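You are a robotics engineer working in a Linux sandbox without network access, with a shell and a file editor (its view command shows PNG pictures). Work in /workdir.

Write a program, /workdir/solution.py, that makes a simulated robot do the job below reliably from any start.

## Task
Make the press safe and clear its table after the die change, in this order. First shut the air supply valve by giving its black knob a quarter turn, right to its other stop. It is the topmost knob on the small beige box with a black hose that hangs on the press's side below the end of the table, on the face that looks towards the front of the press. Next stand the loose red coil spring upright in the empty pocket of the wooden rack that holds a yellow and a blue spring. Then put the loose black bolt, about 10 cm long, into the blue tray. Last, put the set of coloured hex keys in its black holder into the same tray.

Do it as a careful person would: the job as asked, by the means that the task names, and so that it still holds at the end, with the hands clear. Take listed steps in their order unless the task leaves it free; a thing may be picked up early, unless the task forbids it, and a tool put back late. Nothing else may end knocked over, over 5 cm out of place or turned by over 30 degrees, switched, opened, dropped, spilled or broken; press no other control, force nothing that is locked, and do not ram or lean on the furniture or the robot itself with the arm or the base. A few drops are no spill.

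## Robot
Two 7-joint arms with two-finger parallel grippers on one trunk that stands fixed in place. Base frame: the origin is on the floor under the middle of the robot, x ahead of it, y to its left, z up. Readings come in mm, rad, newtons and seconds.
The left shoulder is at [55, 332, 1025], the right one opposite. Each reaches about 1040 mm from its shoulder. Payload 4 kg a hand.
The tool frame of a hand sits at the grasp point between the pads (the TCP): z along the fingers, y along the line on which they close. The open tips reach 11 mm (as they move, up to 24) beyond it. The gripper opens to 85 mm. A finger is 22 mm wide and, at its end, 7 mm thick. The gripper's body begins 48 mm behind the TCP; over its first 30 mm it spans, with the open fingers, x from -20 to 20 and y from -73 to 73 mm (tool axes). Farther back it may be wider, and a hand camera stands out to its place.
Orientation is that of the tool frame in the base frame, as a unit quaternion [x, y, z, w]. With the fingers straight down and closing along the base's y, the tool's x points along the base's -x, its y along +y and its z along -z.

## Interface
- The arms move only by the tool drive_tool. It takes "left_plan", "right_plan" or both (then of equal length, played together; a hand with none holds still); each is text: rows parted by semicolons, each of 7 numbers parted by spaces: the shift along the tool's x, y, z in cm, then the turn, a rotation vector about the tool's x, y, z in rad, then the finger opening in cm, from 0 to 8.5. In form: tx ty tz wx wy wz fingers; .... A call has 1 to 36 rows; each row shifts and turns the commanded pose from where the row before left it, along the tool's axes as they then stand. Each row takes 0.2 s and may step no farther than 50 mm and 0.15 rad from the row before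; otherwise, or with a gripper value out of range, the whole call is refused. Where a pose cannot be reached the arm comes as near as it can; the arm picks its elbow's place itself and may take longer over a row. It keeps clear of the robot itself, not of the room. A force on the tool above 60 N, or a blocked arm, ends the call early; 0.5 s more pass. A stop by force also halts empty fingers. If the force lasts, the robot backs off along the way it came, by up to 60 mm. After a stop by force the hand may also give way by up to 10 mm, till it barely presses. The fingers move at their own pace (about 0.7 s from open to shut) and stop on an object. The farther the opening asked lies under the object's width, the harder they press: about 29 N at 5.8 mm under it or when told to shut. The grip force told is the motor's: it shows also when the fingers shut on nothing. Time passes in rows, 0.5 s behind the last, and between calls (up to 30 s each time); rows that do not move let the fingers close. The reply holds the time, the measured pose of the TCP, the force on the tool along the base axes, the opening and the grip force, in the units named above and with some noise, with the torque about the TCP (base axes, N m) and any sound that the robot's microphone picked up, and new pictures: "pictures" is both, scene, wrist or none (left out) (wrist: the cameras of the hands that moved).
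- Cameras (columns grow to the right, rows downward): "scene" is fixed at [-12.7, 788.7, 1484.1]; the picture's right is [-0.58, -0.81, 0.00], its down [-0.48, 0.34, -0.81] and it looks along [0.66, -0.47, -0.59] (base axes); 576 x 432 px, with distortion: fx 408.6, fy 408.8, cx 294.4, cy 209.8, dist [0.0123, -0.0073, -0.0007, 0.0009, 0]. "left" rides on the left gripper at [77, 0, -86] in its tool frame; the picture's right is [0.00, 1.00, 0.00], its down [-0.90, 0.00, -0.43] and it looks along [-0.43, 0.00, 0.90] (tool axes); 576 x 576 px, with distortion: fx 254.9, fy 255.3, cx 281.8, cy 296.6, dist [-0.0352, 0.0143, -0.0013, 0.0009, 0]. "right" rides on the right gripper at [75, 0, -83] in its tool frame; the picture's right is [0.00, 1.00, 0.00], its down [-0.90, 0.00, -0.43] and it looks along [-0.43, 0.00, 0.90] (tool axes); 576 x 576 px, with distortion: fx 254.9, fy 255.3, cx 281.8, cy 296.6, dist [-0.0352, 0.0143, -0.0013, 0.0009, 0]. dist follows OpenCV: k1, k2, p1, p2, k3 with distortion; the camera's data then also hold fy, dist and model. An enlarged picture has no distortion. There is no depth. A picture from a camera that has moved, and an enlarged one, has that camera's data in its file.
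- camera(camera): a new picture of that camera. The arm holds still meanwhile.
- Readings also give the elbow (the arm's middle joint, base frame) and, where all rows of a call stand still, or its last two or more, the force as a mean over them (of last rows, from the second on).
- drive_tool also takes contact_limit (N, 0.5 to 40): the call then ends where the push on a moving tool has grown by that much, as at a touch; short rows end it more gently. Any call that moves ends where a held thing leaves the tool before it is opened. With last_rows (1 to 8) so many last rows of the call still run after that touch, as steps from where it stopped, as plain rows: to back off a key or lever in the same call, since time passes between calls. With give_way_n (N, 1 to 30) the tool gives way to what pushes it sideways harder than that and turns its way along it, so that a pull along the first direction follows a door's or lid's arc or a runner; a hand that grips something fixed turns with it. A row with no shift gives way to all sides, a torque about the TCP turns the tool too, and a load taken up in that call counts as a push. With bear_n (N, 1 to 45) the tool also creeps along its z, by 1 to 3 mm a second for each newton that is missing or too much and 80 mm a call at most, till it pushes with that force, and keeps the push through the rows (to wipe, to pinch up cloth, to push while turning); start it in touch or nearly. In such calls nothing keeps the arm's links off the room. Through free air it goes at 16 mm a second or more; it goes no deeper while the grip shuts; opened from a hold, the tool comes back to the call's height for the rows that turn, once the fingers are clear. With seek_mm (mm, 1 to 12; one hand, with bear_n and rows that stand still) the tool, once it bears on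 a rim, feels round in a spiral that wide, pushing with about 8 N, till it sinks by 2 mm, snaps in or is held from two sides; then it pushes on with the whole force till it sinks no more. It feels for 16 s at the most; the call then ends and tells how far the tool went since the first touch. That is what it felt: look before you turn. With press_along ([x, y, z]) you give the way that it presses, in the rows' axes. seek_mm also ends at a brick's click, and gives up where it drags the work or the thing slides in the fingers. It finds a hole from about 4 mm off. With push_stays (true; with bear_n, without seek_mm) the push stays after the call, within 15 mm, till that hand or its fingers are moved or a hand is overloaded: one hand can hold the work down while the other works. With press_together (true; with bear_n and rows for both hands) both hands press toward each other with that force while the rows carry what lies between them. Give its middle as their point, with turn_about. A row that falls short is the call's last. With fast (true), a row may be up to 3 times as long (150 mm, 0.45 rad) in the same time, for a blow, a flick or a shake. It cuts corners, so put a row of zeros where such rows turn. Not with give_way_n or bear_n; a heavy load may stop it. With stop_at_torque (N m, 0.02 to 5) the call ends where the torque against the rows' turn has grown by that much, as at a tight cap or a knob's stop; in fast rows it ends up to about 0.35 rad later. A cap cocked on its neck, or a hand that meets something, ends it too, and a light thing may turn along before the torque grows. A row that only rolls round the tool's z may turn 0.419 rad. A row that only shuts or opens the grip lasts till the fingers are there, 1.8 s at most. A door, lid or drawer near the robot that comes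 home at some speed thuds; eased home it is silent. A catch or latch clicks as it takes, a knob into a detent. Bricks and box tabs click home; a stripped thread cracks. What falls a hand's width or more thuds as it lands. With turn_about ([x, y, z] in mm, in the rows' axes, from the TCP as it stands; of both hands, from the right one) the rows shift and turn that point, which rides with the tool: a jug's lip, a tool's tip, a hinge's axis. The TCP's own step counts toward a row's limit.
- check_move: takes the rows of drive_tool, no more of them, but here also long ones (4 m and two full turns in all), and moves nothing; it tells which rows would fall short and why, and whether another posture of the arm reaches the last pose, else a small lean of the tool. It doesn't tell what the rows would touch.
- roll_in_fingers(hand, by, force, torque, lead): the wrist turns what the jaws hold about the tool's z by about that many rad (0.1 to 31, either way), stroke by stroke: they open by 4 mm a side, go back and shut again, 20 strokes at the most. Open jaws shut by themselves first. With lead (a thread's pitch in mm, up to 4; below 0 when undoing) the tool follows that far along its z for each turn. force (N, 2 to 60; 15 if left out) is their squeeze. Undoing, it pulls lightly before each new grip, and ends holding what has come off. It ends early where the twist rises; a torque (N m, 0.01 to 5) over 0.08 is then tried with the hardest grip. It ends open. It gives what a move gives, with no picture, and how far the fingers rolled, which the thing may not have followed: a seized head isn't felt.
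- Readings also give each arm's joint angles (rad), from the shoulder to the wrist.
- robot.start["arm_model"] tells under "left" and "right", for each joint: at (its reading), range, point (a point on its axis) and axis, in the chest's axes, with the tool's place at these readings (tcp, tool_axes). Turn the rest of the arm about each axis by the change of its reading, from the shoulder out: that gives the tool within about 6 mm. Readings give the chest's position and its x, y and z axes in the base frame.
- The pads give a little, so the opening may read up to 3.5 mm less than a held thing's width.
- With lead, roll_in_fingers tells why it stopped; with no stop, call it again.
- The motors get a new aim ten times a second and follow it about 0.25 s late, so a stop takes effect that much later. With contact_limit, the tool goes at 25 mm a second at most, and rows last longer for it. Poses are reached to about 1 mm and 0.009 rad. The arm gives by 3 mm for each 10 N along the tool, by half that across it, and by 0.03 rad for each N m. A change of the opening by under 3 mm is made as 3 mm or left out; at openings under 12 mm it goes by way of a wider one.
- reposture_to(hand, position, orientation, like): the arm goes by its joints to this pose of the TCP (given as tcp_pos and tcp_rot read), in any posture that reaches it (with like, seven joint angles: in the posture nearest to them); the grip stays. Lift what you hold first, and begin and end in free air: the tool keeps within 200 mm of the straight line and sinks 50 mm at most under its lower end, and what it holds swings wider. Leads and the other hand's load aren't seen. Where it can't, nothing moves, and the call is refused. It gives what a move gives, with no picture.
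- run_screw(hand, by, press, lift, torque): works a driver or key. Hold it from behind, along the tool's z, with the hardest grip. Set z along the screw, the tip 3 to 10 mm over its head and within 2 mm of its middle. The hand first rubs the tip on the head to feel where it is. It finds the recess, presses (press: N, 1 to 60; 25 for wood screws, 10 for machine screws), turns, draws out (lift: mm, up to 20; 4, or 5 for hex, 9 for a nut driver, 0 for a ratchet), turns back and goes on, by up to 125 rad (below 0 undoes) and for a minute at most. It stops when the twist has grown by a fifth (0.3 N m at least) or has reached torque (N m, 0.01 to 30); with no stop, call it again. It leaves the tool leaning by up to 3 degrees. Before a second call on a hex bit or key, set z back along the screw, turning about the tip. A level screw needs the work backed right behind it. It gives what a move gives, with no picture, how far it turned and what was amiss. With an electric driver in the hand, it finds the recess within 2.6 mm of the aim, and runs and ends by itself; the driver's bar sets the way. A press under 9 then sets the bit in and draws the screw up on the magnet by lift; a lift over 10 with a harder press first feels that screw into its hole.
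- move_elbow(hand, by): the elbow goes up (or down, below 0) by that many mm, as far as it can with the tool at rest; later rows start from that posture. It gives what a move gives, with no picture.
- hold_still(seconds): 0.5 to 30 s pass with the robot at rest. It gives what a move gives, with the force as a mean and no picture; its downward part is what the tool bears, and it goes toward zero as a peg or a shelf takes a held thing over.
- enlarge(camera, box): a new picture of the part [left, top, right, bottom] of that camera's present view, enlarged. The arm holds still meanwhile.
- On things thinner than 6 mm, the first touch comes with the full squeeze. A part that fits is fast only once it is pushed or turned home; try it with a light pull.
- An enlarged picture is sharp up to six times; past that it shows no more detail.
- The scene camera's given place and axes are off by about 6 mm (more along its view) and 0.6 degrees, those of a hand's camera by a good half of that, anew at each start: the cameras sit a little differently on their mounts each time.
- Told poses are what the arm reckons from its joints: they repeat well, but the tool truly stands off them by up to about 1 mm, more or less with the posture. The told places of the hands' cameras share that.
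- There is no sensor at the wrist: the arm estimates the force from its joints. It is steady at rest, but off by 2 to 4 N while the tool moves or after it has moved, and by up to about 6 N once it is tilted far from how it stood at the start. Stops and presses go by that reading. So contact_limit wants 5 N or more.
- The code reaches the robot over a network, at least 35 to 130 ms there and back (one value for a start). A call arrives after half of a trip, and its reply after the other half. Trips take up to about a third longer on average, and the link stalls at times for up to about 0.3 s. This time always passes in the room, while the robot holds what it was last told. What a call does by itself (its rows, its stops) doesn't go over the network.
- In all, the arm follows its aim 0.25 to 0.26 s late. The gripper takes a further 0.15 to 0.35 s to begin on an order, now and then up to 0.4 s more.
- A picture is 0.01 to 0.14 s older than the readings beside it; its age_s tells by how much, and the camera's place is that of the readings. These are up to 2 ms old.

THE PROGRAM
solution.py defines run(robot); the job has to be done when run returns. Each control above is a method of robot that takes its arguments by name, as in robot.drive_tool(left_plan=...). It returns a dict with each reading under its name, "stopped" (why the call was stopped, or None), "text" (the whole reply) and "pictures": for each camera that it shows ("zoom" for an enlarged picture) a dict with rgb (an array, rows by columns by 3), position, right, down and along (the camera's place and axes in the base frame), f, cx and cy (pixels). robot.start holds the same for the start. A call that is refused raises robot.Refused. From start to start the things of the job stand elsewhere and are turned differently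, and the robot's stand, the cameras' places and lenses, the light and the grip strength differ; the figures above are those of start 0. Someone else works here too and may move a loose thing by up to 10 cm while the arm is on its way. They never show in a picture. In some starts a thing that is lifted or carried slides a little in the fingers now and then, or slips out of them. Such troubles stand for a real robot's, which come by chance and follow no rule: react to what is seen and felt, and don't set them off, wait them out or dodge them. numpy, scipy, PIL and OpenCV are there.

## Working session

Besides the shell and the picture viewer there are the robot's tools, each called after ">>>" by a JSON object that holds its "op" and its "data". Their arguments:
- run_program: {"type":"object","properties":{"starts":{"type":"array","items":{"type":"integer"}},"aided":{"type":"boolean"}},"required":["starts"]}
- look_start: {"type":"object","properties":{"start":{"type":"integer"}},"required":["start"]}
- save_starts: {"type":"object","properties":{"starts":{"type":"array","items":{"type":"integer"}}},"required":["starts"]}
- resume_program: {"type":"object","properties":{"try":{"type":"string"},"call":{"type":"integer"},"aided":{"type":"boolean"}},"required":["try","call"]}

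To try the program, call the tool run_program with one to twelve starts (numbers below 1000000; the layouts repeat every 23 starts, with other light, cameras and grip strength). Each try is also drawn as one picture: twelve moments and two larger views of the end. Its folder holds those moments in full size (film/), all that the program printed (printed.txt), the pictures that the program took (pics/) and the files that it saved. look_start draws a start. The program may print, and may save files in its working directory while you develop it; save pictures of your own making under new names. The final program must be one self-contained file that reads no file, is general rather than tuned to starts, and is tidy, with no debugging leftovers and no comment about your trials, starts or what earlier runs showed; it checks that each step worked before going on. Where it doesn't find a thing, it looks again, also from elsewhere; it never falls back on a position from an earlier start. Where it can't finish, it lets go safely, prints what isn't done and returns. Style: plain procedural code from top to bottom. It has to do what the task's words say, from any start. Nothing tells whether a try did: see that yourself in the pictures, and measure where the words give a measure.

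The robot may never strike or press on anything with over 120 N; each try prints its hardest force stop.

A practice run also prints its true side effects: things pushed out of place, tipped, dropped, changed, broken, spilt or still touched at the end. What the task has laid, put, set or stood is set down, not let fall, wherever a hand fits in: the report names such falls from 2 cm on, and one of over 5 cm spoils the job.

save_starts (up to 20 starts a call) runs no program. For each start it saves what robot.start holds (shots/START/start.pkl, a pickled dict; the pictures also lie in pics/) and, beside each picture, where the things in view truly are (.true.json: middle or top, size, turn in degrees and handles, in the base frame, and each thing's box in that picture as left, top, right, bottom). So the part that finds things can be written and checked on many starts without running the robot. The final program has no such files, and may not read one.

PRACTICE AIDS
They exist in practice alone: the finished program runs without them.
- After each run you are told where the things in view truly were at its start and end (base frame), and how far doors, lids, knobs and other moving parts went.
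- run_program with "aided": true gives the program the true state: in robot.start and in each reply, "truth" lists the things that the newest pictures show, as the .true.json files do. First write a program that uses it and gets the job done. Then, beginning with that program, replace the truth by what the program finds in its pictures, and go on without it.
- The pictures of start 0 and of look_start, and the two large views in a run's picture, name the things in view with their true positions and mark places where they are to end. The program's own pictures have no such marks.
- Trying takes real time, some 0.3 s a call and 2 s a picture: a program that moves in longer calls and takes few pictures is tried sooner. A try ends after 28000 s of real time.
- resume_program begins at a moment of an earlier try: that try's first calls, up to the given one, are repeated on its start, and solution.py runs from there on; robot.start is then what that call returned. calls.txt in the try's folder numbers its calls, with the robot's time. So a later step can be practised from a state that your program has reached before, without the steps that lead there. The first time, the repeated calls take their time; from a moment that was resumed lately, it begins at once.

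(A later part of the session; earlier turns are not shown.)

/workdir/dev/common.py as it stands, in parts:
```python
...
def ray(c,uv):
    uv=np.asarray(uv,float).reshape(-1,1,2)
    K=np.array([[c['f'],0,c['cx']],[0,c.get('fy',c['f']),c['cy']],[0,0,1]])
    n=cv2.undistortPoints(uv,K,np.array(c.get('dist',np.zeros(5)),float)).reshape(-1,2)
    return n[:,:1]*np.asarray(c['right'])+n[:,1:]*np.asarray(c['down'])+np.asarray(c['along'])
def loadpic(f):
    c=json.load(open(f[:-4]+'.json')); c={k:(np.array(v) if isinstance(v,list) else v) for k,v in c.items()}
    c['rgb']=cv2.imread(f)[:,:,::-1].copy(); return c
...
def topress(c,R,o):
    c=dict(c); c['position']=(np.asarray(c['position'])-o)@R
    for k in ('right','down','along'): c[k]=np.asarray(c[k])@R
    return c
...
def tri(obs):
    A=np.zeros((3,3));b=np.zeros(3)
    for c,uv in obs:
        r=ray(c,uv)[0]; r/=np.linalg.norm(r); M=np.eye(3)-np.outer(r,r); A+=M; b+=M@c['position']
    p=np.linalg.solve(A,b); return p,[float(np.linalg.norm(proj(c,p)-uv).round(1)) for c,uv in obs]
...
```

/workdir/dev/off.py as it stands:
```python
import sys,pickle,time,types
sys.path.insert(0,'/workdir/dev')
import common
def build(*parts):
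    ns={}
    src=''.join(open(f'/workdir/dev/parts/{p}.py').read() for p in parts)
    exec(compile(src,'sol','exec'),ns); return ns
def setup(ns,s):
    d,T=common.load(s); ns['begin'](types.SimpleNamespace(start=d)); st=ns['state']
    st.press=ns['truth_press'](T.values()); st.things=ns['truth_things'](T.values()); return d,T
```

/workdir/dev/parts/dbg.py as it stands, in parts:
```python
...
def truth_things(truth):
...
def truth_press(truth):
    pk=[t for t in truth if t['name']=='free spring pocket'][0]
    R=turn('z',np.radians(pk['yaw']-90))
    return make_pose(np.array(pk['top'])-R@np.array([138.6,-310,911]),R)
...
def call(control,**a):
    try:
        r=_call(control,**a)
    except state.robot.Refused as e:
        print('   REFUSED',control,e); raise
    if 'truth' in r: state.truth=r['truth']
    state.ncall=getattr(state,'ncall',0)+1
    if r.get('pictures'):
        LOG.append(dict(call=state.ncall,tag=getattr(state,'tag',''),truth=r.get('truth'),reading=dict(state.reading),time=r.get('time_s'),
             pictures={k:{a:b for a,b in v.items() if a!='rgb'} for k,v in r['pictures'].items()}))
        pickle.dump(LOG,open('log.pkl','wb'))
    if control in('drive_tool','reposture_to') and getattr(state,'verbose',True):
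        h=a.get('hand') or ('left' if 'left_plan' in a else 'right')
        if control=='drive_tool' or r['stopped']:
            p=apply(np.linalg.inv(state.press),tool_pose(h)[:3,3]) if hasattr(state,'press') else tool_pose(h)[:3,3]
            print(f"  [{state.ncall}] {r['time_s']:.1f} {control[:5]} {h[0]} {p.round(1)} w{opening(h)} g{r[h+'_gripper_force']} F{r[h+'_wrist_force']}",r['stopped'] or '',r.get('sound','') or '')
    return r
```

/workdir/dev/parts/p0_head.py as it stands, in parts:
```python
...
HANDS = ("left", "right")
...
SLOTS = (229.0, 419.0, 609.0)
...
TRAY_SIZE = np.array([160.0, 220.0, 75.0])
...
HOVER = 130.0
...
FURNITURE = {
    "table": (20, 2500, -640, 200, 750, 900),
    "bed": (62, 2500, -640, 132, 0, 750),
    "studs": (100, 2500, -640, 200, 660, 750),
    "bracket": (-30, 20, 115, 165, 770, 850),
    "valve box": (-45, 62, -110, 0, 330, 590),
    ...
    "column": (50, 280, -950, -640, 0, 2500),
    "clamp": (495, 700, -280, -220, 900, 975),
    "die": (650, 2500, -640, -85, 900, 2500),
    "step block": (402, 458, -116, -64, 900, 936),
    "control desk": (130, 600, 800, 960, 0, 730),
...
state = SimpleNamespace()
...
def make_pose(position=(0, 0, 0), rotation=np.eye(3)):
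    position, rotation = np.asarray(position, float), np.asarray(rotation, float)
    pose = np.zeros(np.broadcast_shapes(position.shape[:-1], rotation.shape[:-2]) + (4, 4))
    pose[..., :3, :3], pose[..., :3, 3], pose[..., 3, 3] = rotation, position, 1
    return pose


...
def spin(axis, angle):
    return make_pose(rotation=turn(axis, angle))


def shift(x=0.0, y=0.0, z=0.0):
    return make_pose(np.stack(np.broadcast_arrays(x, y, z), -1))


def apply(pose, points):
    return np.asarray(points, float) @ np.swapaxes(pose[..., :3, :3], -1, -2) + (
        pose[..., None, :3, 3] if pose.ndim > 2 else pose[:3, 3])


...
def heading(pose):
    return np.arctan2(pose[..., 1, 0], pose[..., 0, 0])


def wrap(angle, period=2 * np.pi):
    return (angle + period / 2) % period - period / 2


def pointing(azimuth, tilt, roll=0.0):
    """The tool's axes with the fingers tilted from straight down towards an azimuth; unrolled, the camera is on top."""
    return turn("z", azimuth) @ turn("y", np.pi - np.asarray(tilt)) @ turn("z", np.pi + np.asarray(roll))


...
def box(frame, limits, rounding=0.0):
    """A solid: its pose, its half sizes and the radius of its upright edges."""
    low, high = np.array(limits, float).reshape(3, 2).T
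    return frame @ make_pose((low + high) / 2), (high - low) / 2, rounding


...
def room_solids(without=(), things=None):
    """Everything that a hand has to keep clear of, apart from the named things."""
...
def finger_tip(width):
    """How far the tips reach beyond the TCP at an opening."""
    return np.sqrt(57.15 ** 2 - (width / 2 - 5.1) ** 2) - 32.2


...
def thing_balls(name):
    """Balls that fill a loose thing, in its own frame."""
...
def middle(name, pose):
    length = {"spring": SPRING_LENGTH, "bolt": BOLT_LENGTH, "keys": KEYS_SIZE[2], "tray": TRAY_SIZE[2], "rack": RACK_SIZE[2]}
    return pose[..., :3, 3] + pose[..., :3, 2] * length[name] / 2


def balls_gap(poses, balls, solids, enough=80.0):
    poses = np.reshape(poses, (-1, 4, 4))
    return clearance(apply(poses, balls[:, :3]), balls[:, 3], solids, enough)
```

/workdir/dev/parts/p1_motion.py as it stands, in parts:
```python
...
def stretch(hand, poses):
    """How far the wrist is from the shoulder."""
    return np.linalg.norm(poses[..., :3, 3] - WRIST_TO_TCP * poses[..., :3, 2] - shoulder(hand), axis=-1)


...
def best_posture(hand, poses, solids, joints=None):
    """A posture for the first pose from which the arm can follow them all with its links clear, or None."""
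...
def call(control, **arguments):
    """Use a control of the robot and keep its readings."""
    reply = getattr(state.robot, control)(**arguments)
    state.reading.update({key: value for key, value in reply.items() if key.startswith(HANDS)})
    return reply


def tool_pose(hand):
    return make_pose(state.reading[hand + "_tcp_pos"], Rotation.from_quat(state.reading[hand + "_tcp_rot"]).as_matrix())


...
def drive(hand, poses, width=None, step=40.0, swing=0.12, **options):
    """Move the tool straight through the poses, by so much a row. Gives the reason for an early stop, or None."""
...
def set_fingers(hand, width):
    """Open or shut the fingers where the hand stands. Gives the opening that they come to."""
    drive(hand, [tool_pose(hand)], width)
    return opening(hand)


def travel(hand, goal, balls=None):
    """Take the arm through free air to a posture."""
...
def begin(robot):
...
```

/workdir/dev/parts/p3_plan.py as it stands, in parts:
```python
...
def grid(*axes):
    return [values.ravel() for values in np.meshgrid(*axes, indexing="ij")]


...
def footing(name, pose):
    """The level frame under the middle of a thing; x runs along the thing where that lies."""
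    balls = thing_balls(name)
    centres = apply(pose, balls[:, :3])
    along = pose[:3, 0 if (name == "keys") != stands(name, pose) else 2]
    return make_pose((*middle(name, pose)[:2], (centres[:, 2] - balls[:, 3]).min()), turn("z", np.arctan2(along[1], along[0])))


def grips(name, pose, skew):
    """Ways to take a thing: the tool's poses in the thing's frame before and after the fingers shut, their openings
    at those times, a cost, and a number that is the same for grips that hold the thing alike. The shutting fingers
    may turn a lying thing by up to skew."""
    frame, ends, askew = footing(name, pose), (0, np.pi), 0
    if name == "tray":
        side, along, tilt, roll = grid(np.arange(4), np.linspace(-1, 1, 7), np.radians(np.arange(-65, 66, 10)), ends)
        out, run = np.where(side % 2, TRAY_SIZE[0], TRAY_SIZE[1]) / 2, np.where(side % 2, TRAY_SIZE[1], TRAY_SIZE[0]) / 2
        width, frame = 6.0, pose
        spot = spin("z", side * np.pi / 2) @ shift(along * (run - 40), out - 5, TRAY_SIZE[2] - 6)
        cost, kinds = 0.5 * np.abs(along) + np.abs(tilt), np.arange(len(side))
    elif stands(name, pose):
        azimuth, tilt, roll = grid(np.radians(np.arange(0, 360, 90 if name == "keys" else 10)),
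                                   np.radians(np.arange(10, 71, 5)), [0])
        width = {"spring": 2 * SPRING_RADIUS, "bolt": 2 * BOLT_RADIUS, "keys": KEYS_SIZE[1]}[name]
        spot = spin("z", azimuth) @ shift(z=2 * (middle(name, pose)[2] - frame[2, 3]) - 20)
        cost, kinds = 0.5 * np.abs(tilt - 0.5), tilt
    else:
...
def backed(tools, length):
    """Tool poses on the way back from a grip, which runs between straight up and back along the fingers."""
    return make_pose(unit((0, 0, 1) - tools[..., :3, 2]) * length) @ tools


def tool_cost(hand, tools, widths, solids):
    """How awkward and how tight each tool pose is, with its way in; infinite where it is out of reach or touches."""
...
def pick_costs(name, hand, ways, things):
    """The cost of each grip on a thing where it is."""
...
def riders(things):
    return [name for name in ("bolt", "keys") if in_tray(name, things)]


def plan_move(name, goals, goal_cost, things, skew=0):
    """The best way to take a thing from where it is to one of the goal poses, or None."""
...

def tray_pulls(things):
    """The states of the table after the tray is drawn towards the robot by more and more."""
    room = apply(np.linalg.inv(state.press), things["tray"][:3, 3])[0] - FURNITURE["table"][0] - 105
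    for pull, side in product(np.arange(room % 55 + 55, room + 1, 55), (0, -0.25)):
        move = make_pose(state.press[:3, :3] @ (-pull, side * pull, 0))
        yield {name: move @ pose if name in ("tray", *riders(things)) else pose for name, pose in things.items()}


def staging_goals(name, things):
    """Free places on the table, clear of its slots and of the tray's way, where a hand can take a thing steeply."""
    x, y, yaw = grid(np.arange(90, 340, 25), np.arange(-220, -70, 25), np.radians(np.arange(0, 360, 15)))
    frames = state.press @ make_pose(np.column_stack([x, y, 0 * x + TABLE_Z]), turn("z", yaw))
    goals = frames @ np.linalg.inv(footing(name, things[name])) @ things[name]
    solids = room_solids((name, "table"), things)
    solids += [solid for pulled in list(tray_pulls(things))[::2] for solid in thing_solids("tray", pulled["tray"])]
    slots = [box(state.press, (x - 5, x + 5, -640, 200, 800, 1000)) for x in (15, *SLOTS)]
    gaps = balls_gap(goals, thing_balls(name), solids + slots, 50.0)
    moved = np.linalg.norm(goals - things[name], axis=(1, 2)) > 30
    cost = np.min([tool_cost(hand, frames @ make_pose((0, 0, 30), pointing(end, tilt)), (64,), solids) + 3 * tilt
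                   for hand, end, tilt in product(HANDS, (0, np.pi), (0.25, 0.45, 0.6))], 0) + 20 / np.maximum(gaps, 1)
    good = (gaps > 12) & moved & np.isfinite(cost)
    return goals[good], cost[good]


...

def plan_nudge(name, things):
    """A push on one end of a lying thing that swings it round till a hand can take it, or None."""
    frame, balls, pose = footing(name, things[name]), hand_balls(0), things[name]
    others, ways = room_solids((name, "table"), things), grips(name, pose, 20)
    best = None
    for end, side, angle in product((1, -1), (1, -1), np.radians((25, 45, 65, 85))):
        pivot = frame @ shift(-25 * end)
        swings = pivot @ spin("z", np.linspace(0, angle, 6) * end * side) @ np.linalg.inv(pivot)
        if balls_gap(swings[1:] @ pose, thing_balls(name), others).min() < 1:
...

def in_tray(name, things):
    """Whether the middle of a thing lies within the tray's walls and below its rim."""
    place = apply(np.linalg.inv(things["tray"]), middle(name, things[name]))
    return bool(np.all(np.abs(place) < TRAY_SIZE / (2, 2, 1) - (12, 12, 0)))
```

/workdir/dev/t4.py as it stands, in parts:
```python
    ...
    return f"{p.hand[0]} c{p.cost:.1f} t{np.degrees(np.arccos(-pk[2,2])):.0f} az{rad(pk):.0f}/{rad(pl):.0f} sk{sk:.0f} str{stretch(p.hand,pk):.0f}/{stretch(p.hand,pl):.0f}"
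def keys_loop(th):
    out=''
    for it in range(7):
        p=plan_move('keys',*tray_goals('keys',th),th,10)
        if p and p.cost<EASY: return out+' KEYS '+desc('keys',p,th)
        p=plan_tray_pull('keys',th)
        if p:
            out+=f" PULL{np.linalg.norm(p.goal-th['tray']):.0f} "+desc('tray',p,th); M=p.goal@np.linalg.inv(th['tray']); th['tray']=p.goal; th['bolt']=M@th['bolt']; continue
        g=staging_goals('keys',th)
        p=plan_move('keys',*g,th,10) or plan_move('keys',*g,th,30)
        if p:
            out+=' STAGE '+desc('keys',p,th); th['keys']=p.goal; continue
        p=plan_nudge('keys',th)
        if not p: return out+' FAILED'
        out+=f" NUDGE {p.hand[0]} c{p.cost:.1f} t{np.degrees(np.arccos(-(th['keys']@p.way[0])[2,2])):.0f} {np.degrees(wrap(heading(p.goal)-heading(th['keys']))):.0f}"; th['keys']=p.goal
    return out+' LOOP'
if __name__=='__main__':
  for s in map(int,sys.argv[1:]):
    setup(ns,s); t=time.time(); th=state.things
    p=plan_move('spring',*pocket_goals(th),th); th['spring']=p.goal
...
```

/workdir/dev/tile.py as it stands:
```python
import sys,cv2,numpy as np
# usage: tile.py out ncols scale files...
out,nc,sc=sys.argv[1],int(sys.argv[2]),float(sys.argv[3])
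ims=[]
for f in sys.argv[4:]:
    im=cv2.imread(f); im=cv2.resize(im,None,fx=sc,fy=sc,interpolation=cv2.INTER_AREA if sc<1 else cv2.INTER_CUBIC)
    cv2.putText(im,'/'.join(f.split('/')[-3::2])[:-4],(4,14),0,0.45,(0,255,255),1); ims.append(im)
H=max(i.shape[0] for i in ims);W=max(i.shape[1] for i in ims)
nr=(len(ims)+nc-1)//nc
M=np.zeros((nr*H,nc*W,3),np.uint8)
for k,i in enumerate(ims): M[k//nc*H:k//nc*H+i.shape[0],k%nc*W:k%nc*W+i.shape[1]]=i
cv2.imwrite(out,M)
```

```bash
cd /workdir/dev; cat > x7.py <<'EOF'
def tk(name,hand):
    call('camera',camera=hand); t=truth_things(state.truth).get(name)
    if t is not None: state.things[name]=t; print('   ',name,t[:3,3],np.degrees(heading(t)).round())
def run(robot):
    begin(robot); state.verbose=False
    state.press=truth_press(robot.start['truth']); state.things=th=truth_things(robot.start['truth'])
    hand='right'; k=th['keys']; az=wrap(heading(k)+np.pi/2,np.pi); w=50
    tilt=np.radians(58)
    tool=make_pose(k[:3,3]+(0,0,28),pointing(az,tilt))@shift(11,0,-finger_tip(w))
    print(stretch(hand,tool))
    set_fingers(hand,w); travel(hand,best_posture(hand,[shift(z=80)@tool,tool],room_solids()))
    drive(hand,[shift(z=10)@tool]); print(drive(hand,[shift(z=-6)@tool],step=2,contact_limit=6)[:20],(tool_pose(hand)-tool)[:3,3])
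    down=(tool[:3,:3].T@(0,0,-1)).tolist()
    for move in (k@shift(0,0,0)@np.linalg.inv(k)@shift(-25,25,0),None):
        if move is None:
            k=th['keys']; move=k@spin('z',0.5)@np.linalg.inv(k); move=shift(-15,0,0)@move
        r=drive(hand,[move@tool_pose(hand)],step=4,swing=0.04,bear_n=10,press_along=down); print(r,state.reading['right_wrist_force'],(tool_pose(hand)[2,3]-tool[2,3]).round(1))
        e=move@th['keys']; print('  want',e[:3,3],np.degrees(heading(e)).round()); tk('keys',hand)
    drive(hand,[backed(tool_pose(hand),100)]); tk('keys',hand)
    th['bolt']=state.press@shift(100,-500,900)
    pulled=list(tray_pulls(th))[0]
    for goal in (pulled['tray'],th['tray']):
        p=plan_move('tray',goal[None],np.zeros(1),th)
        if p.hand!=hand: travel(hand,state.home[hand])
        hand=p.hand; set_fingers(hand,p.open); travel(hand,p.joints); pick=th['tray']@p.before
        drive(hand,[backed(pick,30)]); print(drive(hand,[pick],contact_limit=8),set_fingers(hand,0),state.reading[hand+'_wrist_force']); tk('tray',hand)
        print(drive(hand,[goal@p.after],step=8),state.reading[hand+'_wrist_force'],goal[:3,3],np.degrees(heading(goal)).round()); tk('tray',hand)
        set_fingers(hand,p.open); drive(hand,[backed(tool_pose(hand),90)]); tk('tray',hand)
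EOF
cat parts/p0_head.py parts/p1_motion.py parts/p3_plan.py parts/dbg.py x7.py > ../solution.py
```

```text
(no output)
```

>>> {"op": "run_program", "data": {"starts": [6,1], "aided": true}}

```text
start 6: the program crashed; ended at 7 s after 3 calls; force stops 0; side effects: none; picture: runs/011_start6/film.png
truly, at the start (base frame, mm): air supply valve middle [626.0, -87.0, 533.0], turned to 45.0 degrees (shut -45.0, open 45.0); die spring middle [904.0, -312.0, 945.0], turned -83.0 degrees; free spring pocket top [765.0, -410.0, 911.0], turned 90.0 degrees; short slot bolt middle [760.0, 74.0, 950.0], turned 1.0 degrees; parts tray middle [1007.0, -14.0, 937.0], turned -62.0 degrees; hex key set middle [985.0, -222.0, 914.0], turned -94.0 degrees
truly, at the end (base frame, mm): air supply valve middle [626.0, -87.0, 533.0], turned to 45.0 degrees (shut -45.0, open 45.0); die spring middle [904.0, -312.0, 945.0], turned -83.0 degrees; free spring pocket top [765.0, -410.0, 911.0], turned 90.0 degrees; short slot bolt middle [760.0, 74.0, 950.0], turned 1.0 degrees; parts tray middle [1007.0, -14.0, 937.0], turned -62.0 degrees; hex key set middle [985.0, -222.0, 914.0], turned -94.0 degrees
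truly, parts that move: air supply valve turns from -45 (shut) to 45 (open) degrees: 45 at the start, 45 to 45 on the way, 45 at the end
669.1227260903343
Traceback (most recent call last):
  File "solution.py", line 728, in run
    set_fingers(hand,w); travel(hand,best_posture(hand,[shift(z=80)@tool,tool],room_solids()))
                         ~~~~~~^^^^^^^^^^^^^^^^^^^^^^^^^^^^^^^^^^^^^^^^^^^^^^^^^^^^^^^^^^^^^^^
  File "solution.py", line 425, in travel
    raise Trouble(f"the {hand} arm was stopped on its way")
<run_path>.Trouble: the right arm was stopped on its way

start 1: the program crashed; ended at 12 s after 5 calls; force stops 0; side effects: hex key set is still touched; picture: runs/011_start1/film.png
truly, at the start (base frame, mm): air supply valve middle [626.0, -36.0, 533.0], turned to 45.0 degrees (shut -45.0, open 45.0); die spring middle [885.0, -282.0, 945.0], turned 160.0 degrees; free spring pocket top [765.0, -360.0, 911.0], turned 90.0 degrees; short slot bolt middle [693.0, -98.0, 950.0], turned 54.0 degrees; parts tray middle [983.0, 76.0, 937.0], turned -79.0 degrees; hex key set middle [950.0, -166.0, 914.0], turned -72.0 degrees
truly, at the end (base frame, mm): air supply valve middle [626.0, -36.0, 533.0], turned to 45.0 degrees (shut -45.0, open 45.0); die spring middle [885.0, -282.0, 945.0], turned 160.0 degrees; free spring pocket top [765.0, -360.0, 911.0], turned 90.0 degrees; short slot bolt middle [693.0, -98.0, 950.0], turned 54.0 degrees; parts tray middle [983.0, 76.0, 937.0], turned -79.0 degrees; hex key set middle [950.0, -166.0, 914.0], turned -72.0 degrees; small step block middle [1056.0, -140.0, 917.0], turned -155.0 degrees; die spring middle [881.0, -360.0, 957.0], turned 90.0 degrees; die spring middle [823.0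, -360.0, 957.0], turned 90.0 degrees; spring rack middle [823.0, -360.0, 922.0], turned -180.0 degrees; rear heel block middle [1145.0, -300.0, 909.0], turned -180.0 degrees; rear die strap middle [1210.0, -300.0, 928.0], turned -180.0 degrees; clamp nut middle [1226.0, -300.0, 946.0], turned -180.0 degrees
truly, parts that move: air supply valve turns from -45 (shut) to 45 (open) degrees: 45 at the start, 45 to 45 on the way, 45 at the end
639.5899851103048
Traceback (most recent call last):
  File "solution.py", line 729, in run
    drive(hand,[shift(z=10)@tool]); print(drive(hand,[shift(z=-6)@tool],step=2,contact_limit=6)[:20],(tool_pose(hand)-tool)[:3,3])
                                          ~~~~~~~~~~~~~~~~~~~~~~~~~~~~~~~~~~~~~~~~~~~~~~~~~~~~~^^^^^
TypeError: 'NoneType' object is not subscriptable
```

```bash
cd /workdir/dev; sed -i 's/state.verbose=False/state.verbose=False; state.stops=True/; s/shift(z=-6)@tool\],step=2,contact_limit=6)\[:20\]/shift(z=-12)@tool],step=2,contact_limit=6)[:20]/' x7.py; python3 - <<'EOF'
d=open('parts/dbg.py').read()
d=d.replace("    if control in('drive_tool','reposture_to') and getattr(state,'verbose',True):","    if control=='reposture_to' and r['stopped']: print('   STOP',r['stopped'],tool_pose(a['hand'])[:3,3],a['position'])\n    if control in('drive_tool','reposture_to') and getattr(state,'verbose',True):")
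open('parts/dbg.py','w').write(d)
EOF
cat parts/p0_head.py parts/p1_motion.py parts/p3_plan.py parts/dbg.py x7.py > ../solution.py
```

```text
(no output)
```

>>> {"op": "run_program", "data": {"starts": [6,1], "aided": true}}

```text
start 6: the program crashed; ended at 7 s after 3 calls; force stops 0; side effects: none; picture: runs/012_start6/film.png
truly, at the start (base frame, mm): air supply valve middle [626.0, -87.0, 533.0], turned to 45.0 degrees (shut -45.0, open 45.0); die spring middle [904.0, -312.0, 945.0], turned -83.0 degrees; free spring pocket top [765.0, -410.0, 911.0], turned 90.0 degrees; short slot bolt middle [760.0, 74.0, 950.0], turned 1.0 degrees; parts tray middle [1007.0, -14.0, 937.0], turned -62.0 degrees; hex key set middle [985.0, -222.0, 914.0], turned -94.0 degrees
truly, at the end (base frame, mm): air supply valve middle [626.0, -87.0, 533.0], turned to 45.0 degrees (shut -45.0, open 45.0); die spring middle [904.0, -312.0, 945.0], turned -83.0 degrees; free spring pocket top [765.0, -410.0, 911.0], turned 90.0 degrees; short slot bolt middle [760.0, 74.0, 950.0], turned 1.0 degrees; parts tray middle [1007.0, -14.0, 937.0], turned -62.0 degrees; hex key set middle [985.0, -222.0, 914.0], turned -94.0 degrees
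truly, parts that move: air supply valve turns from -45 (shut) to 45 (open) degrees: 45 at the start, 45 to 45 on the way, 45 at the end
669.1227260903343
   STOP stopped (right hand): the arm was blocked (hand on something outside); the commanded pose is now the measured one [ 754.2 -137.4 1546. ] [791.6432991689331, -220.47319963156622, 1614.182506525863]
Traceback (most recent call last):
  File "solution.py", line 729, in run
    set_fingers(hand,w); travel(hand,best_posture(hand,[shift(z=80)@tool,tool],room_solids()))
                         ~~~~~~^^^^^^^^^^^^^^^^^^^^^^^^^^^^^^^^^^^^^^^^^^^^^^^^^^^^^^^^^^^^^^^
  File "solution.py", line 425, in travel
    raise Trouble(f"the {hand} arm was stopped on its way")
<run_path>.Trouble: the right arm was stopped on its way

start 1: the program ran to its end; ended at 60 s after 38 calls; force stops 0; side effects: none; picture: runs/012_start1/film.png
truly, at the start (base frame, mm): air supply valve middle [626.0, -36.0, 533.0], turned to 45.0 degrees (shut -45.0, open 45.0); die spring middle [885.0, -282.0, 945.0], turned 160.0 degrees; free spring pocket top [765.0, -360.0, 911.0], turned 90.0 degrees; short slot bolt middle [693.0, -98.0, 950.0], turned 54.0 degrees; parts tray middle [983.0, 76.0, 937.0], turned -79.0 degrees; hex key set middle [950.0, -166.0, 914.0], turned -72.0 degrees
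truly, at the end (base frame, mm): air supply valve middle [626.0, -36.0, 533.0], turned to 45.0 degrees (shut -45.0, open 45.0); die spring middle [885.0, -282.0, 945.0], turned 160.0 degrees; short slot bolt middle [693.0, -98.0, 950.0], turned 54.0 degrees; parts tray middle [983.0, 71.0, 937.0], turned -79.0 degrees; hex key set middle [915.0, -145.0, 914.0], turned -59.0 degrees; small step block middle [1056.0, -140.0, 917.0], turned -155.0 degrees
truly, parts that move: air supply valve turns from -45 (shut) to 45 (open) degrees: 45 at the start, 45 to 45 on the way, 45 at the end
639.5899851103048
stopped in row 11 (r [ 0.09  0.3  -0.35]
None [-0.2, 0.4, 11.0] -0.6
  want [ 925. -141.  900.] -72.0
    keys [ 928. -141.  900.] -72.0
None [-1.0, 0.1, 9.4] -0.7
  want [ 913. -141.  900.] -43.0
    keys [ 915. -145.  900.] -59.0
    keys [ 915. -145.  900.] -59.0
None 2.7 [1.4, -0.5, -2.3]
    tray [984.  72. 900.] -79.0
None [2.6, -0.5, -3.0] [916.4  76.  900. ] -79.0
    tray [917.  74. 900.] -79.0
    tray [917.  72. 900.] -79.0
None 2.7 [2.0, 0.4, -2.5]
    tray [918.  69. 900.] -79.0
None [-1.4, -1.5, -2.0] [983.  76. 900.] -79.0
    tray [983.  71. 900.] -79.0
    tray [983.  71. 900.] -79.0
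```

```bash
cd /workdir/dev; ls ../runs/012_start6/film; python3 tile.py t.png 2 1.0 $(ls ../runs/012_start6/film/* | tail -n 4)
```

```text
00_0s.png
01_0s.png
02_0s.png
03_7s.png
04_7s.png
05_7s.png
06_7s.png
07_7s.png
08_7s.png
09_7s.png
10_7s.png
11_7s.png
```

View /workdir/dev/t.png

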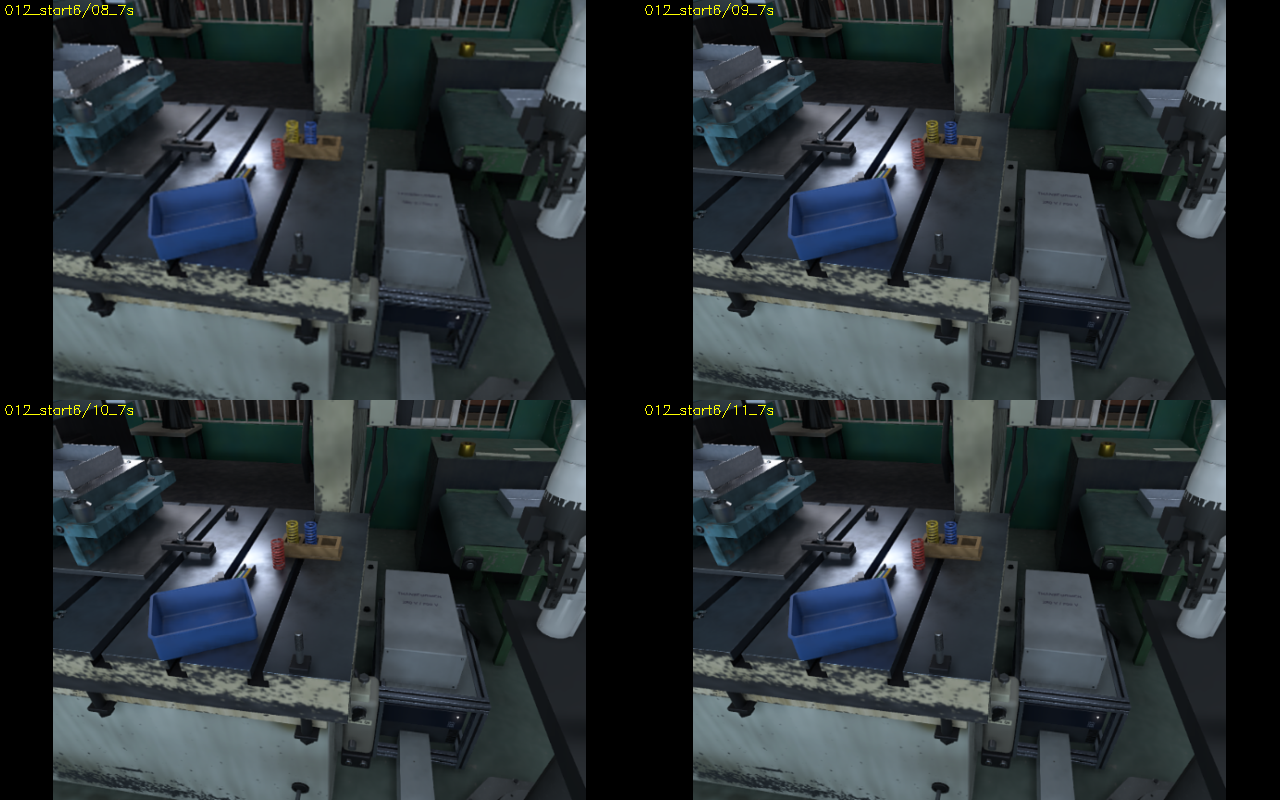

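```bash
cd /workdir/dev; cat > x8.py <<'EOF'
def run(robot):
    begin(robot); state.verbose=False
    state.press=truth_press(robot.start['truth']); state.things=truth_things(robot.start['truth'])
    over=[box(state.press,(-100,2000,-1000,400,1450,3000))]
    FURNITURE['crown']=(-100,2000,-1000,400,1450,3000)
    for hand,pts in (('right',[((430,-332,1200),0,45),((430,-332,1300),0,130),((430,-332,1150),0,130),((400,-600,1300),0.2,130)]),('left',[((430,332,1200),0,45),((430,332,1300),-0.3,130),((400,650,1350),-0.5,125)])):
        for p,az,t in pts:
            p=make_pose(p,pointing(az,np.radians(t)))
            q=best_posture(hand,[p,p],room_solids())
            if q is None: print('none',p[:3,3]); continue
            travel(hand,q)
            if t>50: call('camera',camera=hand)
EOF
cat parts/p0_head.py parts/p1_motion.py parts/p3_plan.py parts/dbg.py x8.py > ../solution.py
```

```text
(no output)
```

>>> {"op": "run_program", "data": {"starts": [1], "aided": true}}

```text
start 1: the program ran to its end; ended at 39 s after 14 calls; force stops 0; side effects: none; picture: runs/013_start1/film.png
truly, at the start (base frame, mm): air supply valve middle [626.0, -36.0, 533.0], turned to 45.0 degrees (shut -45.0, open 45.0); die spring middle [885.0, -282.0, 945.0], turned 160.0 degrees; free spring pocket top [765.0, -360.0, 911.0], turned 90.0 degrees; short slot bolt middle [693.0, -98.0, 950.0], turned 54.0 degrees; parts tray middle [983.0, 76.0, 937.0], turned -79.0 degrees; hex key set middle [950.0, -166.0, 914.0], turned -72.0 degrees
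truly, at the end (base frame, mm): air supply valve middle [626.0, -36.0, 533.0], turned to 45.0 degrees (shut -45.0, open 45.0); die spring middle [885.0, -282.0, 945.0], turned 160.0 degrees; free spring pocket top [765.0, -360.0, 911.0], turned 90.0 degrees; short slot bolt middle [693.0, -98.0, 950.0], turned 54.0 degrees; parts tray middle [983.0, 76.0, 937.0], turned -79.0 degrees; hex key set middle [950.0, -166.0, 914.0], turned -72.0 degrees; main switch middle [462.0, -700.0, 1442.0], turned to 45.0 degrees (shut -45.0, open 45.0); mode selector middle [538.0, -698.0, 1441.0], turned to 50.0 degrees (shut -50.0, open 50.0); motor stop button middle [464.0, -703.0, 1499.0], slid to -0.0 (shut 0.0, open 4.0); counter reset button middle [534.0, -703.0, 1515.0], slid to -0.0 (shut 0.0, open 4.0); motor start button middle [465.0, -703.0, 1556.0], slid to -0.0 (shut 0.0, open 4.0); adjust enable switch middle [463.0, -700.0, 1615.0], turned to -45.0 degrees (shut -45.0, open 45.0); slide adjust switch middle [605.0, -700.0, 1564.0], turned to 0.0 degrees (shut -40.0, open 40.0); die light switch middle [608.0, -700.0, 1672.0], turned to 45.0 degrees (shut -45.0, open 45.0)
truly, parts that move: air supply valve turns from -45 (shut) to 45 (open) degrees: 45 at the start, 45 to 45 on the way, 45 at the end; main switch turns from -45 (shut) to 45 (open) degrees: 45 at the start, 45 to 45 on the way, 45 at the end; mode selector turns from -50 (shut) to 50 (open) degrees: 50 at the start, 50 to 50 on the way, 50 at the end; motor stop button slides from 0 (shut) to 4 (open) mm: -0 at the start, -0 to -0 on the way, -0 at the end; counter reset button slides from 0 (shut) to 4 (open) mm: -0 at the start, -0 to -0 on the way, -0 at the end; motor start button slides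 from 0 (shut) to 4 (open) mm: -0 at the start, -0 to -0 on the way, -0 at the end; adjust enable switch turns from -45 (shut) to 45 (open) degrees: -45 at the start, -45 to -45 on the way, -45 at the end; slide adjust switch turns from -40 (shut) to 40 (open) degrees: 0 at the start, 0 to 0 on the way, 0 at the end
none [ 430. -332. 1300.]
none [ 430. -332. 1150.]
none [ 430.  332. 1300.]
```

```bash
cd /workdir/dev; d=$(ls -d ../runs/*_start1 | tail -1); ls $d/pics/*.png; python3 tile.py t.png 3 1 $(ls $d/pics/*.png | grep -v 000_)
```

```text
../runs/013_start1/pics/000_left.png
../runs/013_start1/pics/000_right.png
../runs/013_start1/pics/000_scene.png
../runs/013_start1/pics/009_right.png
../runs/013_start1/pics/019_left.png
```

View /workdir/dev/t.png

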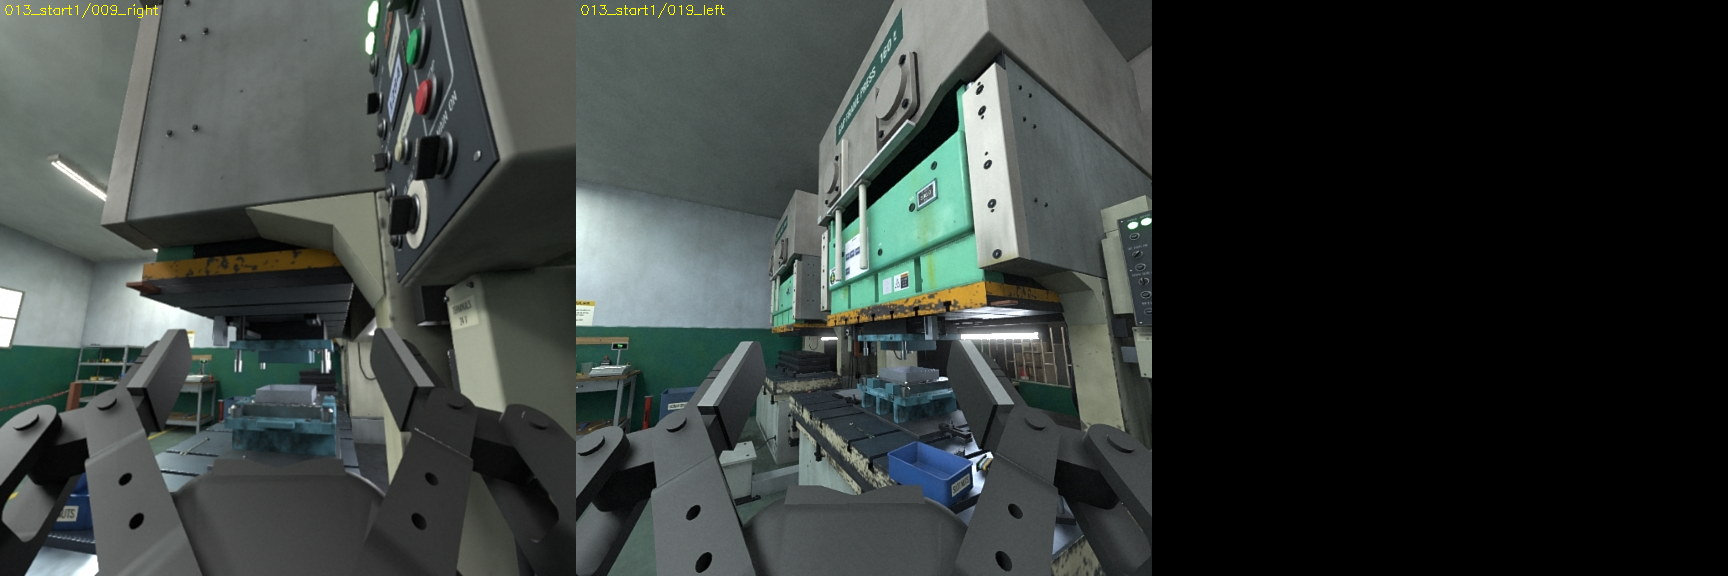

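```bash
cd /workdir/dev; python3 - <<'EOF'
from common import *
d='../runs/013_start1/pics/'
a=cv2.imread(d+'009_right.png'); b=cv2.imread(d+'019_left.png')
A=cv2.resize(a[100:400,80:576],None,fx=2,fy=2,interpolation=cv2.INTER_CUBIC); B=cv2.resize(b[160:460,300:576],None,fx=3,fy=3,interpolation=cv2.INTER_CUBIC)
def gr(im,x0,y0,s):
    for x in range((x0//20+1)*20,x0+im.shape[1]//s,20): cv2.line(im,((x-x0)*s,0),((x-x0)*s,8),(0,255,255)); cv2.putText(im,str(x),((x-x0)*s-12,20),0,0.35,(0,255,255))
    for y in range((y0//20+1)*20,y0+im.shape[0]//s,20): cv2.line(im,(0,(y-y0)*s),(8,(y-y0)*s),(0,255,255)); cv2.putText(im,str(y),(10,(y-y0)*s+4),0,0.35,(0,255,255))
gr(A,80,100,2); gr(B,300,160,3)
M=np.zeros((900,A.shape[1]+B.shape[1],3),np.uint8); M[:600,:A.shape[1]]=A; M[:,A.shape[1]:]=B; cv2.imwrite('t.png',M)
EOF
```

```text
(no output)
```

View /workdir/dev/t.png

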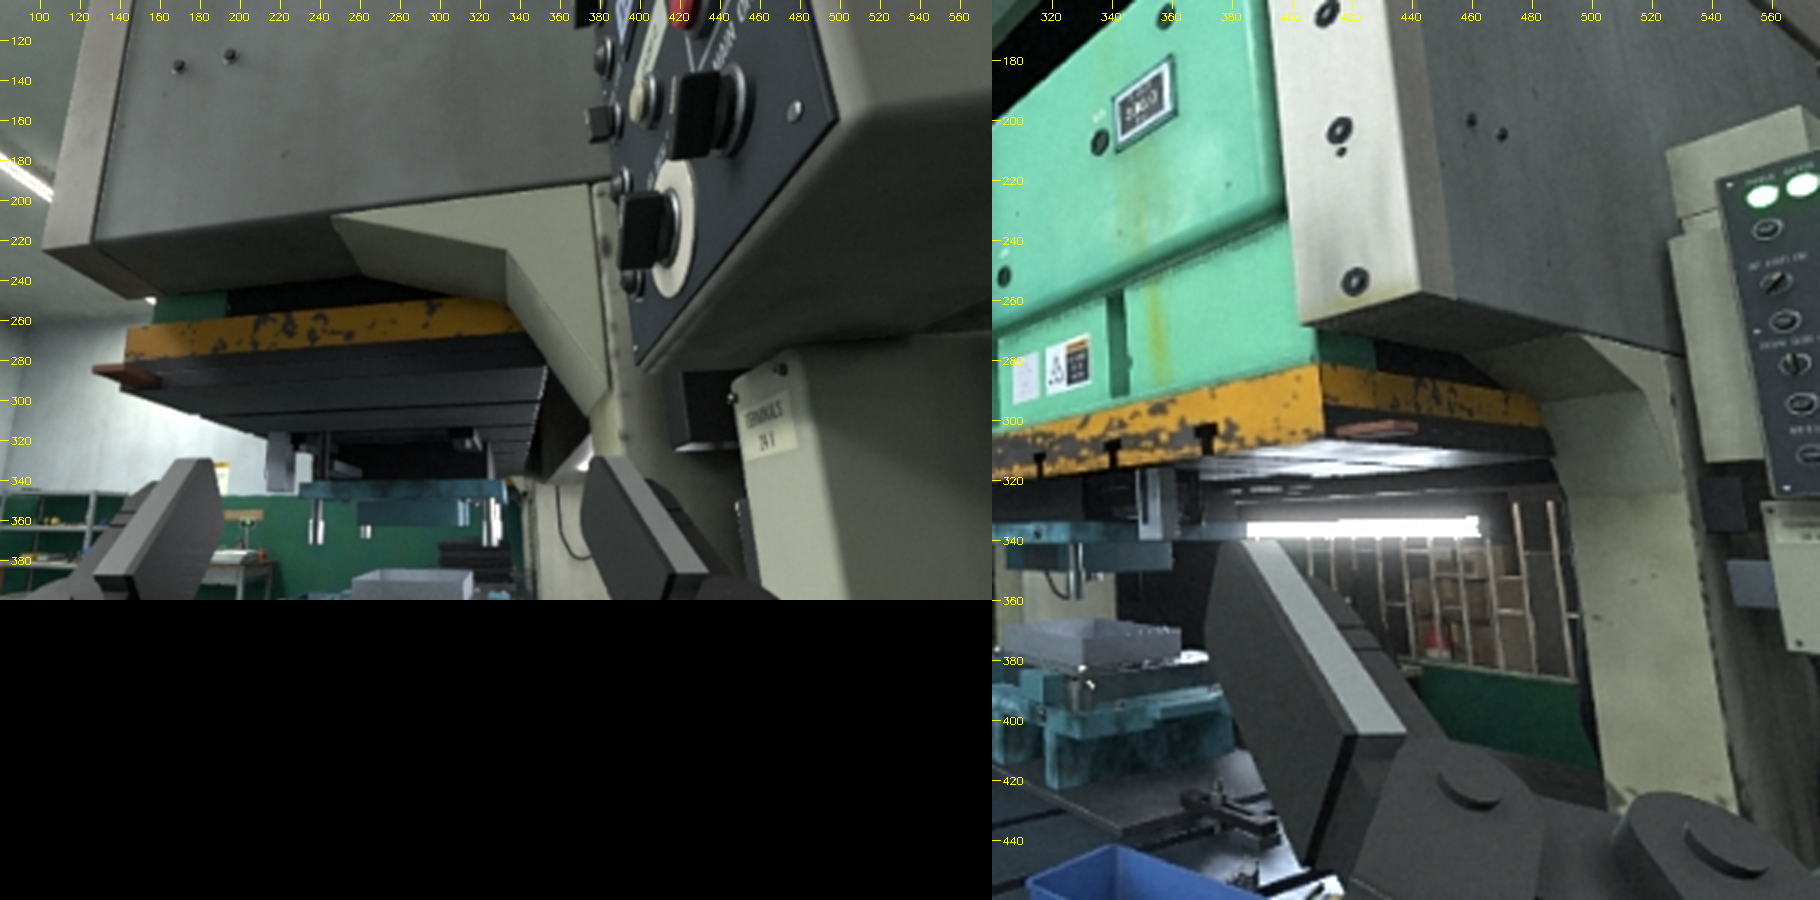

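```bash
cd /workdir/dev; python3 - <<'EOF'
from common import *
np.set_printoptions(precision=0,suppress=True)
d='../runs/013_start1/pics/'
o=np.array([626,-50,0.]);R=np.eye(3)
a=topress(loadpic(d+'009_right.png'),R,o); b=topress(loadpic(d+'019_left.png'),R,o)
for n,u,v in [('hole',(170,133),(460,200)),('gib',(102,225),(443,257)),('gib2',(127,221),(454,260)),('gib in',(141,249),(403,267)),('gusset',(246,207),(496,271)),('gus2',(333,225),(516,289)),('gus3',(385,293),(531,324)),('slide top',(143,264),(410,281)),('slide bot',(141,282),(411,305)),('tab',(127,285),(433,302)),('panel low',(398,283),(560,324)),('term',(446,291),(557,327))]:
    print(n,*tri([(a,u),(b,v)]))
def ony(c,uv,y):
    r=ray(c,uv)[0]; return c['position']+r*(y-c['position'][1])/r[1]
print(ony(a,(500,160),-665),ony(a,(398,283),-665),ony(b,(541,220),-665), ony(b,(566,376),-680),ony(a,(480,275),-680))
print(a['position'],b['position'])
EOF
```

```text
hole [  95. -202. 1847.] [0.8, 0.6]
gib [  97.  -52. 1613.] [0.6, 0.4]
gib2 [  99. -120. 1615.] [1.1, 0.8]
gib in [ 234.  -45. 1615.] [0.6, 0.5]
gusset [  97. -409. 1613.] [0.6, 0.4]
gus2 [ 103. -582. 1558.] [0.3, 0.1]
gus3 [  97. -661. 1417.] [0.7, 0.3]
slide top [ 226.  -66. 1564.] [0.6, 0.5]
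slide bot [ 227.  -70. 1495.] [6.7, 5.2]
tab [ 163.  -86. 1482.] [0.9, 0.6]
panel low [  14. -663. 1410.] [0.6, 0.2]
term [  41. -732. 1402.] [0.0, 0.1]
[-207. -665. 1409.] [  24. -665. 1412.] [  15. -665. 1843.] [  27. -680. 1213.] [-141. -680. 1366.]
[-339. -572. 1304.] [-328.  755. 1364.]
```

```bash
cd /workdir/dev; python3 - <<'EOF'
import re
p=open('parts/p0_head.py').read()
p=p.replace('''    "clamp":''','''    "gusset": (90, 240, -660, -410, 1410, 1610),
    "crown": (90, 2500, -1000, -40, 1605, 3000),
    "slide": (155, 2500, -640, -55, 1475, 1610),
    "switch panel": (-220, 95, -1000, -620, 1190, 1900),
    "clamp":''')
p=p.replace('''    "step block": (402, 458, -116, -64, 900, 936),''','''    "step block": (401, 459, -114, -66, 900, 935),''')
open('parts/p0_head.py','w').write(p)
p=open('parts/p3_plan.py').read()
a=p.index('def plan_nudge'); b=p.index('def in_tray')
p=p[:a]+'''def plan_drag(things):
    """A slide of the keys under lightly pressing fingertips to where a hand can take them, or None. With the fingers
    shut they are only drawn along; under two tips spread along their top they can be turned as well."""
    pose, frame = things["keys"], footing("keys", things["keys"])
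    others, ways = room_solids(("keys", "table"), things), grips("keys", pose, 30)
    top = 2 * (middle("keys", pose)[2] - frame[2, 3])
    holds = []
    for width, alongs, azimuths in ((0, (-30, 0, 30), np.arange(0, 360, 15)), (64, (0,), (90, 270))):
        along, azimuth, tilt = grid(alongs, np.radians(azimuths), np.radians(np.arange(20, 73, 4)))
        tools = frame @ shift(along, 0, top) @ make_pose(rotation=pointing(azimuth, tilt)) @ shift(11, 0, -finger_tip(width))
        holds += [(hand, width, tools, tool_cost(hand, tools, (width,), others) + tilt + np.abs(along) / 30) for hand in HANDS]
    best, start = None, np.linalg.inv(state.press) @ frame
    for back, side, angle in product((0, 35, 70, 105), (-50, 0, 50, 100, 150), np.radians((0, -20, 20, -40, 40))):
        share, length = np.linspace(0, 1, 8), np.hypot(back, side)
        track = shift(-back * share, side * share) @ start @ spin("z", angle * share)
        astride = np.abs(track[:, 0, 3, None] - SLOTS).min(1) < 26 - 50 * np.abs(track[:, 0, 0])
        moves = state.press @ track @ np.linalg.inv(frame)
        if length < 30 + 55 * abs(angle) or astride[1:].any() or track[-1, 0, 3] < 90:
            continue
        if np.any(balls_gap(moves[1:] @ pose, thing_balls("keys"), others) < np.minimum(2 * np.arange(1, 8), 6)):
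            continue
        gain = min(pick_costs("keys", hand, ways, {**things, "keys": moves[-1] @ pose}).min() for hand in HANDS)
        gain = min(gain, 12 + np.hypot(*(track[-1, :2, 3] - (270, -130))) / 20) + length / 150 + abs(angle)
        for hand, width, tools, cost in holds:
            rows = np.flatnonzero(gain + cost < (best.cost if best else np.inf))
            if angle and not width or not len(rows):
                continue
            total = gain + cost[rows] + np.max([tool_cost(hand, move @ tools[rows], (width,), others) for move in moves[[2, 4, 7]]], 0)
            if total.min() < (best.cost if best else np.inf):
                way = moves @ tools[rows[np.argmin(total)]]
                joints = best_posture(hand, [backed(way[0], HOVER), *way, backed(way[-1], 90)], others)
                if joints is not None:
                    best = SimpleNamespace(name="keys", hand=hand, before=np.linalg.inv(pose) @ way[0], after=None,
                                           open=width, goal=moves[-1] @ pose, joints=joints, cost=total.min())
    return best


'''+p[b:]
a=p.index('def tray_pulls'); b=p.index('def staging_goals')
p=p[:a]+'''def tray_pulls(things):
    """The states of the table after the tray is drawn towards the robot by more and more."""
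    tray = things["tray"]
    room = apply(np.linalg.inv(state.press), tray[:3, 3])[0] - FURNITURE["table"][0] - 100
    straighten = np.clip(wrap(np.pi / 2 - heading(tray), np.pi), -0.5, 0.5)
    for pull, (side, angle) in product(np.arange(room % 55 + 55, room + 1, 55), ((0, 0), (-0.25, 0), (-0.15, straighten))):
        move = make_pose(state.press[:3, :3] @ (-pull, side * pull, 0)) @ tray @ spin("z", angle) @ np.linalg.inv(tray)
        yield {name: move @ pose if name in ("tray", *riders(things)) else pose for name, pose in things.items()}


'''+p[b:]
p=p.replace("out - 5, TRAY_SIZE[2] - 6","out - 2, TRAY_SIZE[2] - 6").replace("width, frame = 6.0, pose","width, frame = 3.0, pose")
open('parts/p3_plan.py','w').write(p)
t=open('t4.py').read()
a=t.index("        p=plan_nudge"); b=t.index("    return out+' LOOP'")
t=t[:a]+'''        p=plan_drag(th)
        if not p: return out+' FAILED'
        out+=f" DRAG {p.hand[0]} w{p.open} c{p.cost:.1f} t{np.degrees(np.arccos(-(th['keys']@p.before)[2,2])):.0f} {(p.goal-th['keys'])[:2,3].round()} {np.degrees(wrap(heading(p.goal)-heading(th['keys']))):.0f}"; th['keys']=p.goal
'''+t[b:]
t=t.replace("    setup(ns,s); t=time","    setup(ns,s); lookout(); t=time").replace("def keys_loop","def lookout():\n    for h in HANDS: state.reading[h+'_joint angles']=[0,-0.35,0,1.69,0,1.02,0]\ndef keys_loop")
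open('t4.py','w').write(t)
EOF
(python3 t4.py 2 6 8 1 > o1.txt 2>&1 &  python3 t4.py 5 22 16 > o2.txt 2>&1; wait); sort -n o1.txt o2.txt
```

```text
1  STAGE l c9.2 t65 az-14/25 sk30 str728/609 PULL187 r c4.1 t65 az-9/-10 sk0 str688/506 KEYS r c6.4 t35 az-24/5 sk0 str551/692 22
2  DRAG r w0 c8.0 t60 [-105.  100.] 0 STAGE r c6.3 t50 az-47/-5 sk30 str688/451 PULL90 r c3.4 t55 az3/2 sk0 str693/608 KEYS r c5.2 t35 az-5/-3 sk0 str525/695 13
5  DRAG l w64 c4.7 t44 [-110.  -39.] 20 KEYS l c6.9 t35 az-51/-4 sk10 str690/669 14
6  DRAG r w64 c5.4 t56 [-105.   -0.] -20 STAGE r c5.4 t50 az49/-5 sk10 str697/451 PULL206 r c5.0 t65 az14/11 sk0 str717/516 KEYS r c6.3 t35 az-5/24 sk0 str525/690 26
8  DRAG r w0 c6.3 t60 [-70. 100.] 0 STAGE r c5.7 t50 az47/4 sk20 str707/461 PULL214 r c4.7 t65 az-4/-9 sk0 str709/514 KEYS r c6.6 t35 az4/6 sk0 str535/701 22
16  STAGE r c7.9 t65 az-21/-1 sk10 str721/401 STAGE r c4.3 t15 az-1/-14 sk0 str656/635 STAGE r c4.3 t15 az-14/-1 sk0 str635/656 STAGE r c4.3 t15 az-1/-14 sk0 str656/635 STAGE r c4.3 t15 az-14/-1 sk0 str635/656 STAGE r c4.3 t15 az-1/-14 sk0 str656/635 STAGE r c4.3 t15 az-14/-1 sk0 str635/656 LOOP 113
22  DRAG r w0 c5.0 t40 [-35. 150.] 0 STAGE r c4.7 t45 az36/-1 sk10 str689/422 PULL98 r c3.1 t45 az-1/-2 sk0 str677/585 KEYS r c5.1 t25 az-1/-8 sk0 str529/687 24
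```

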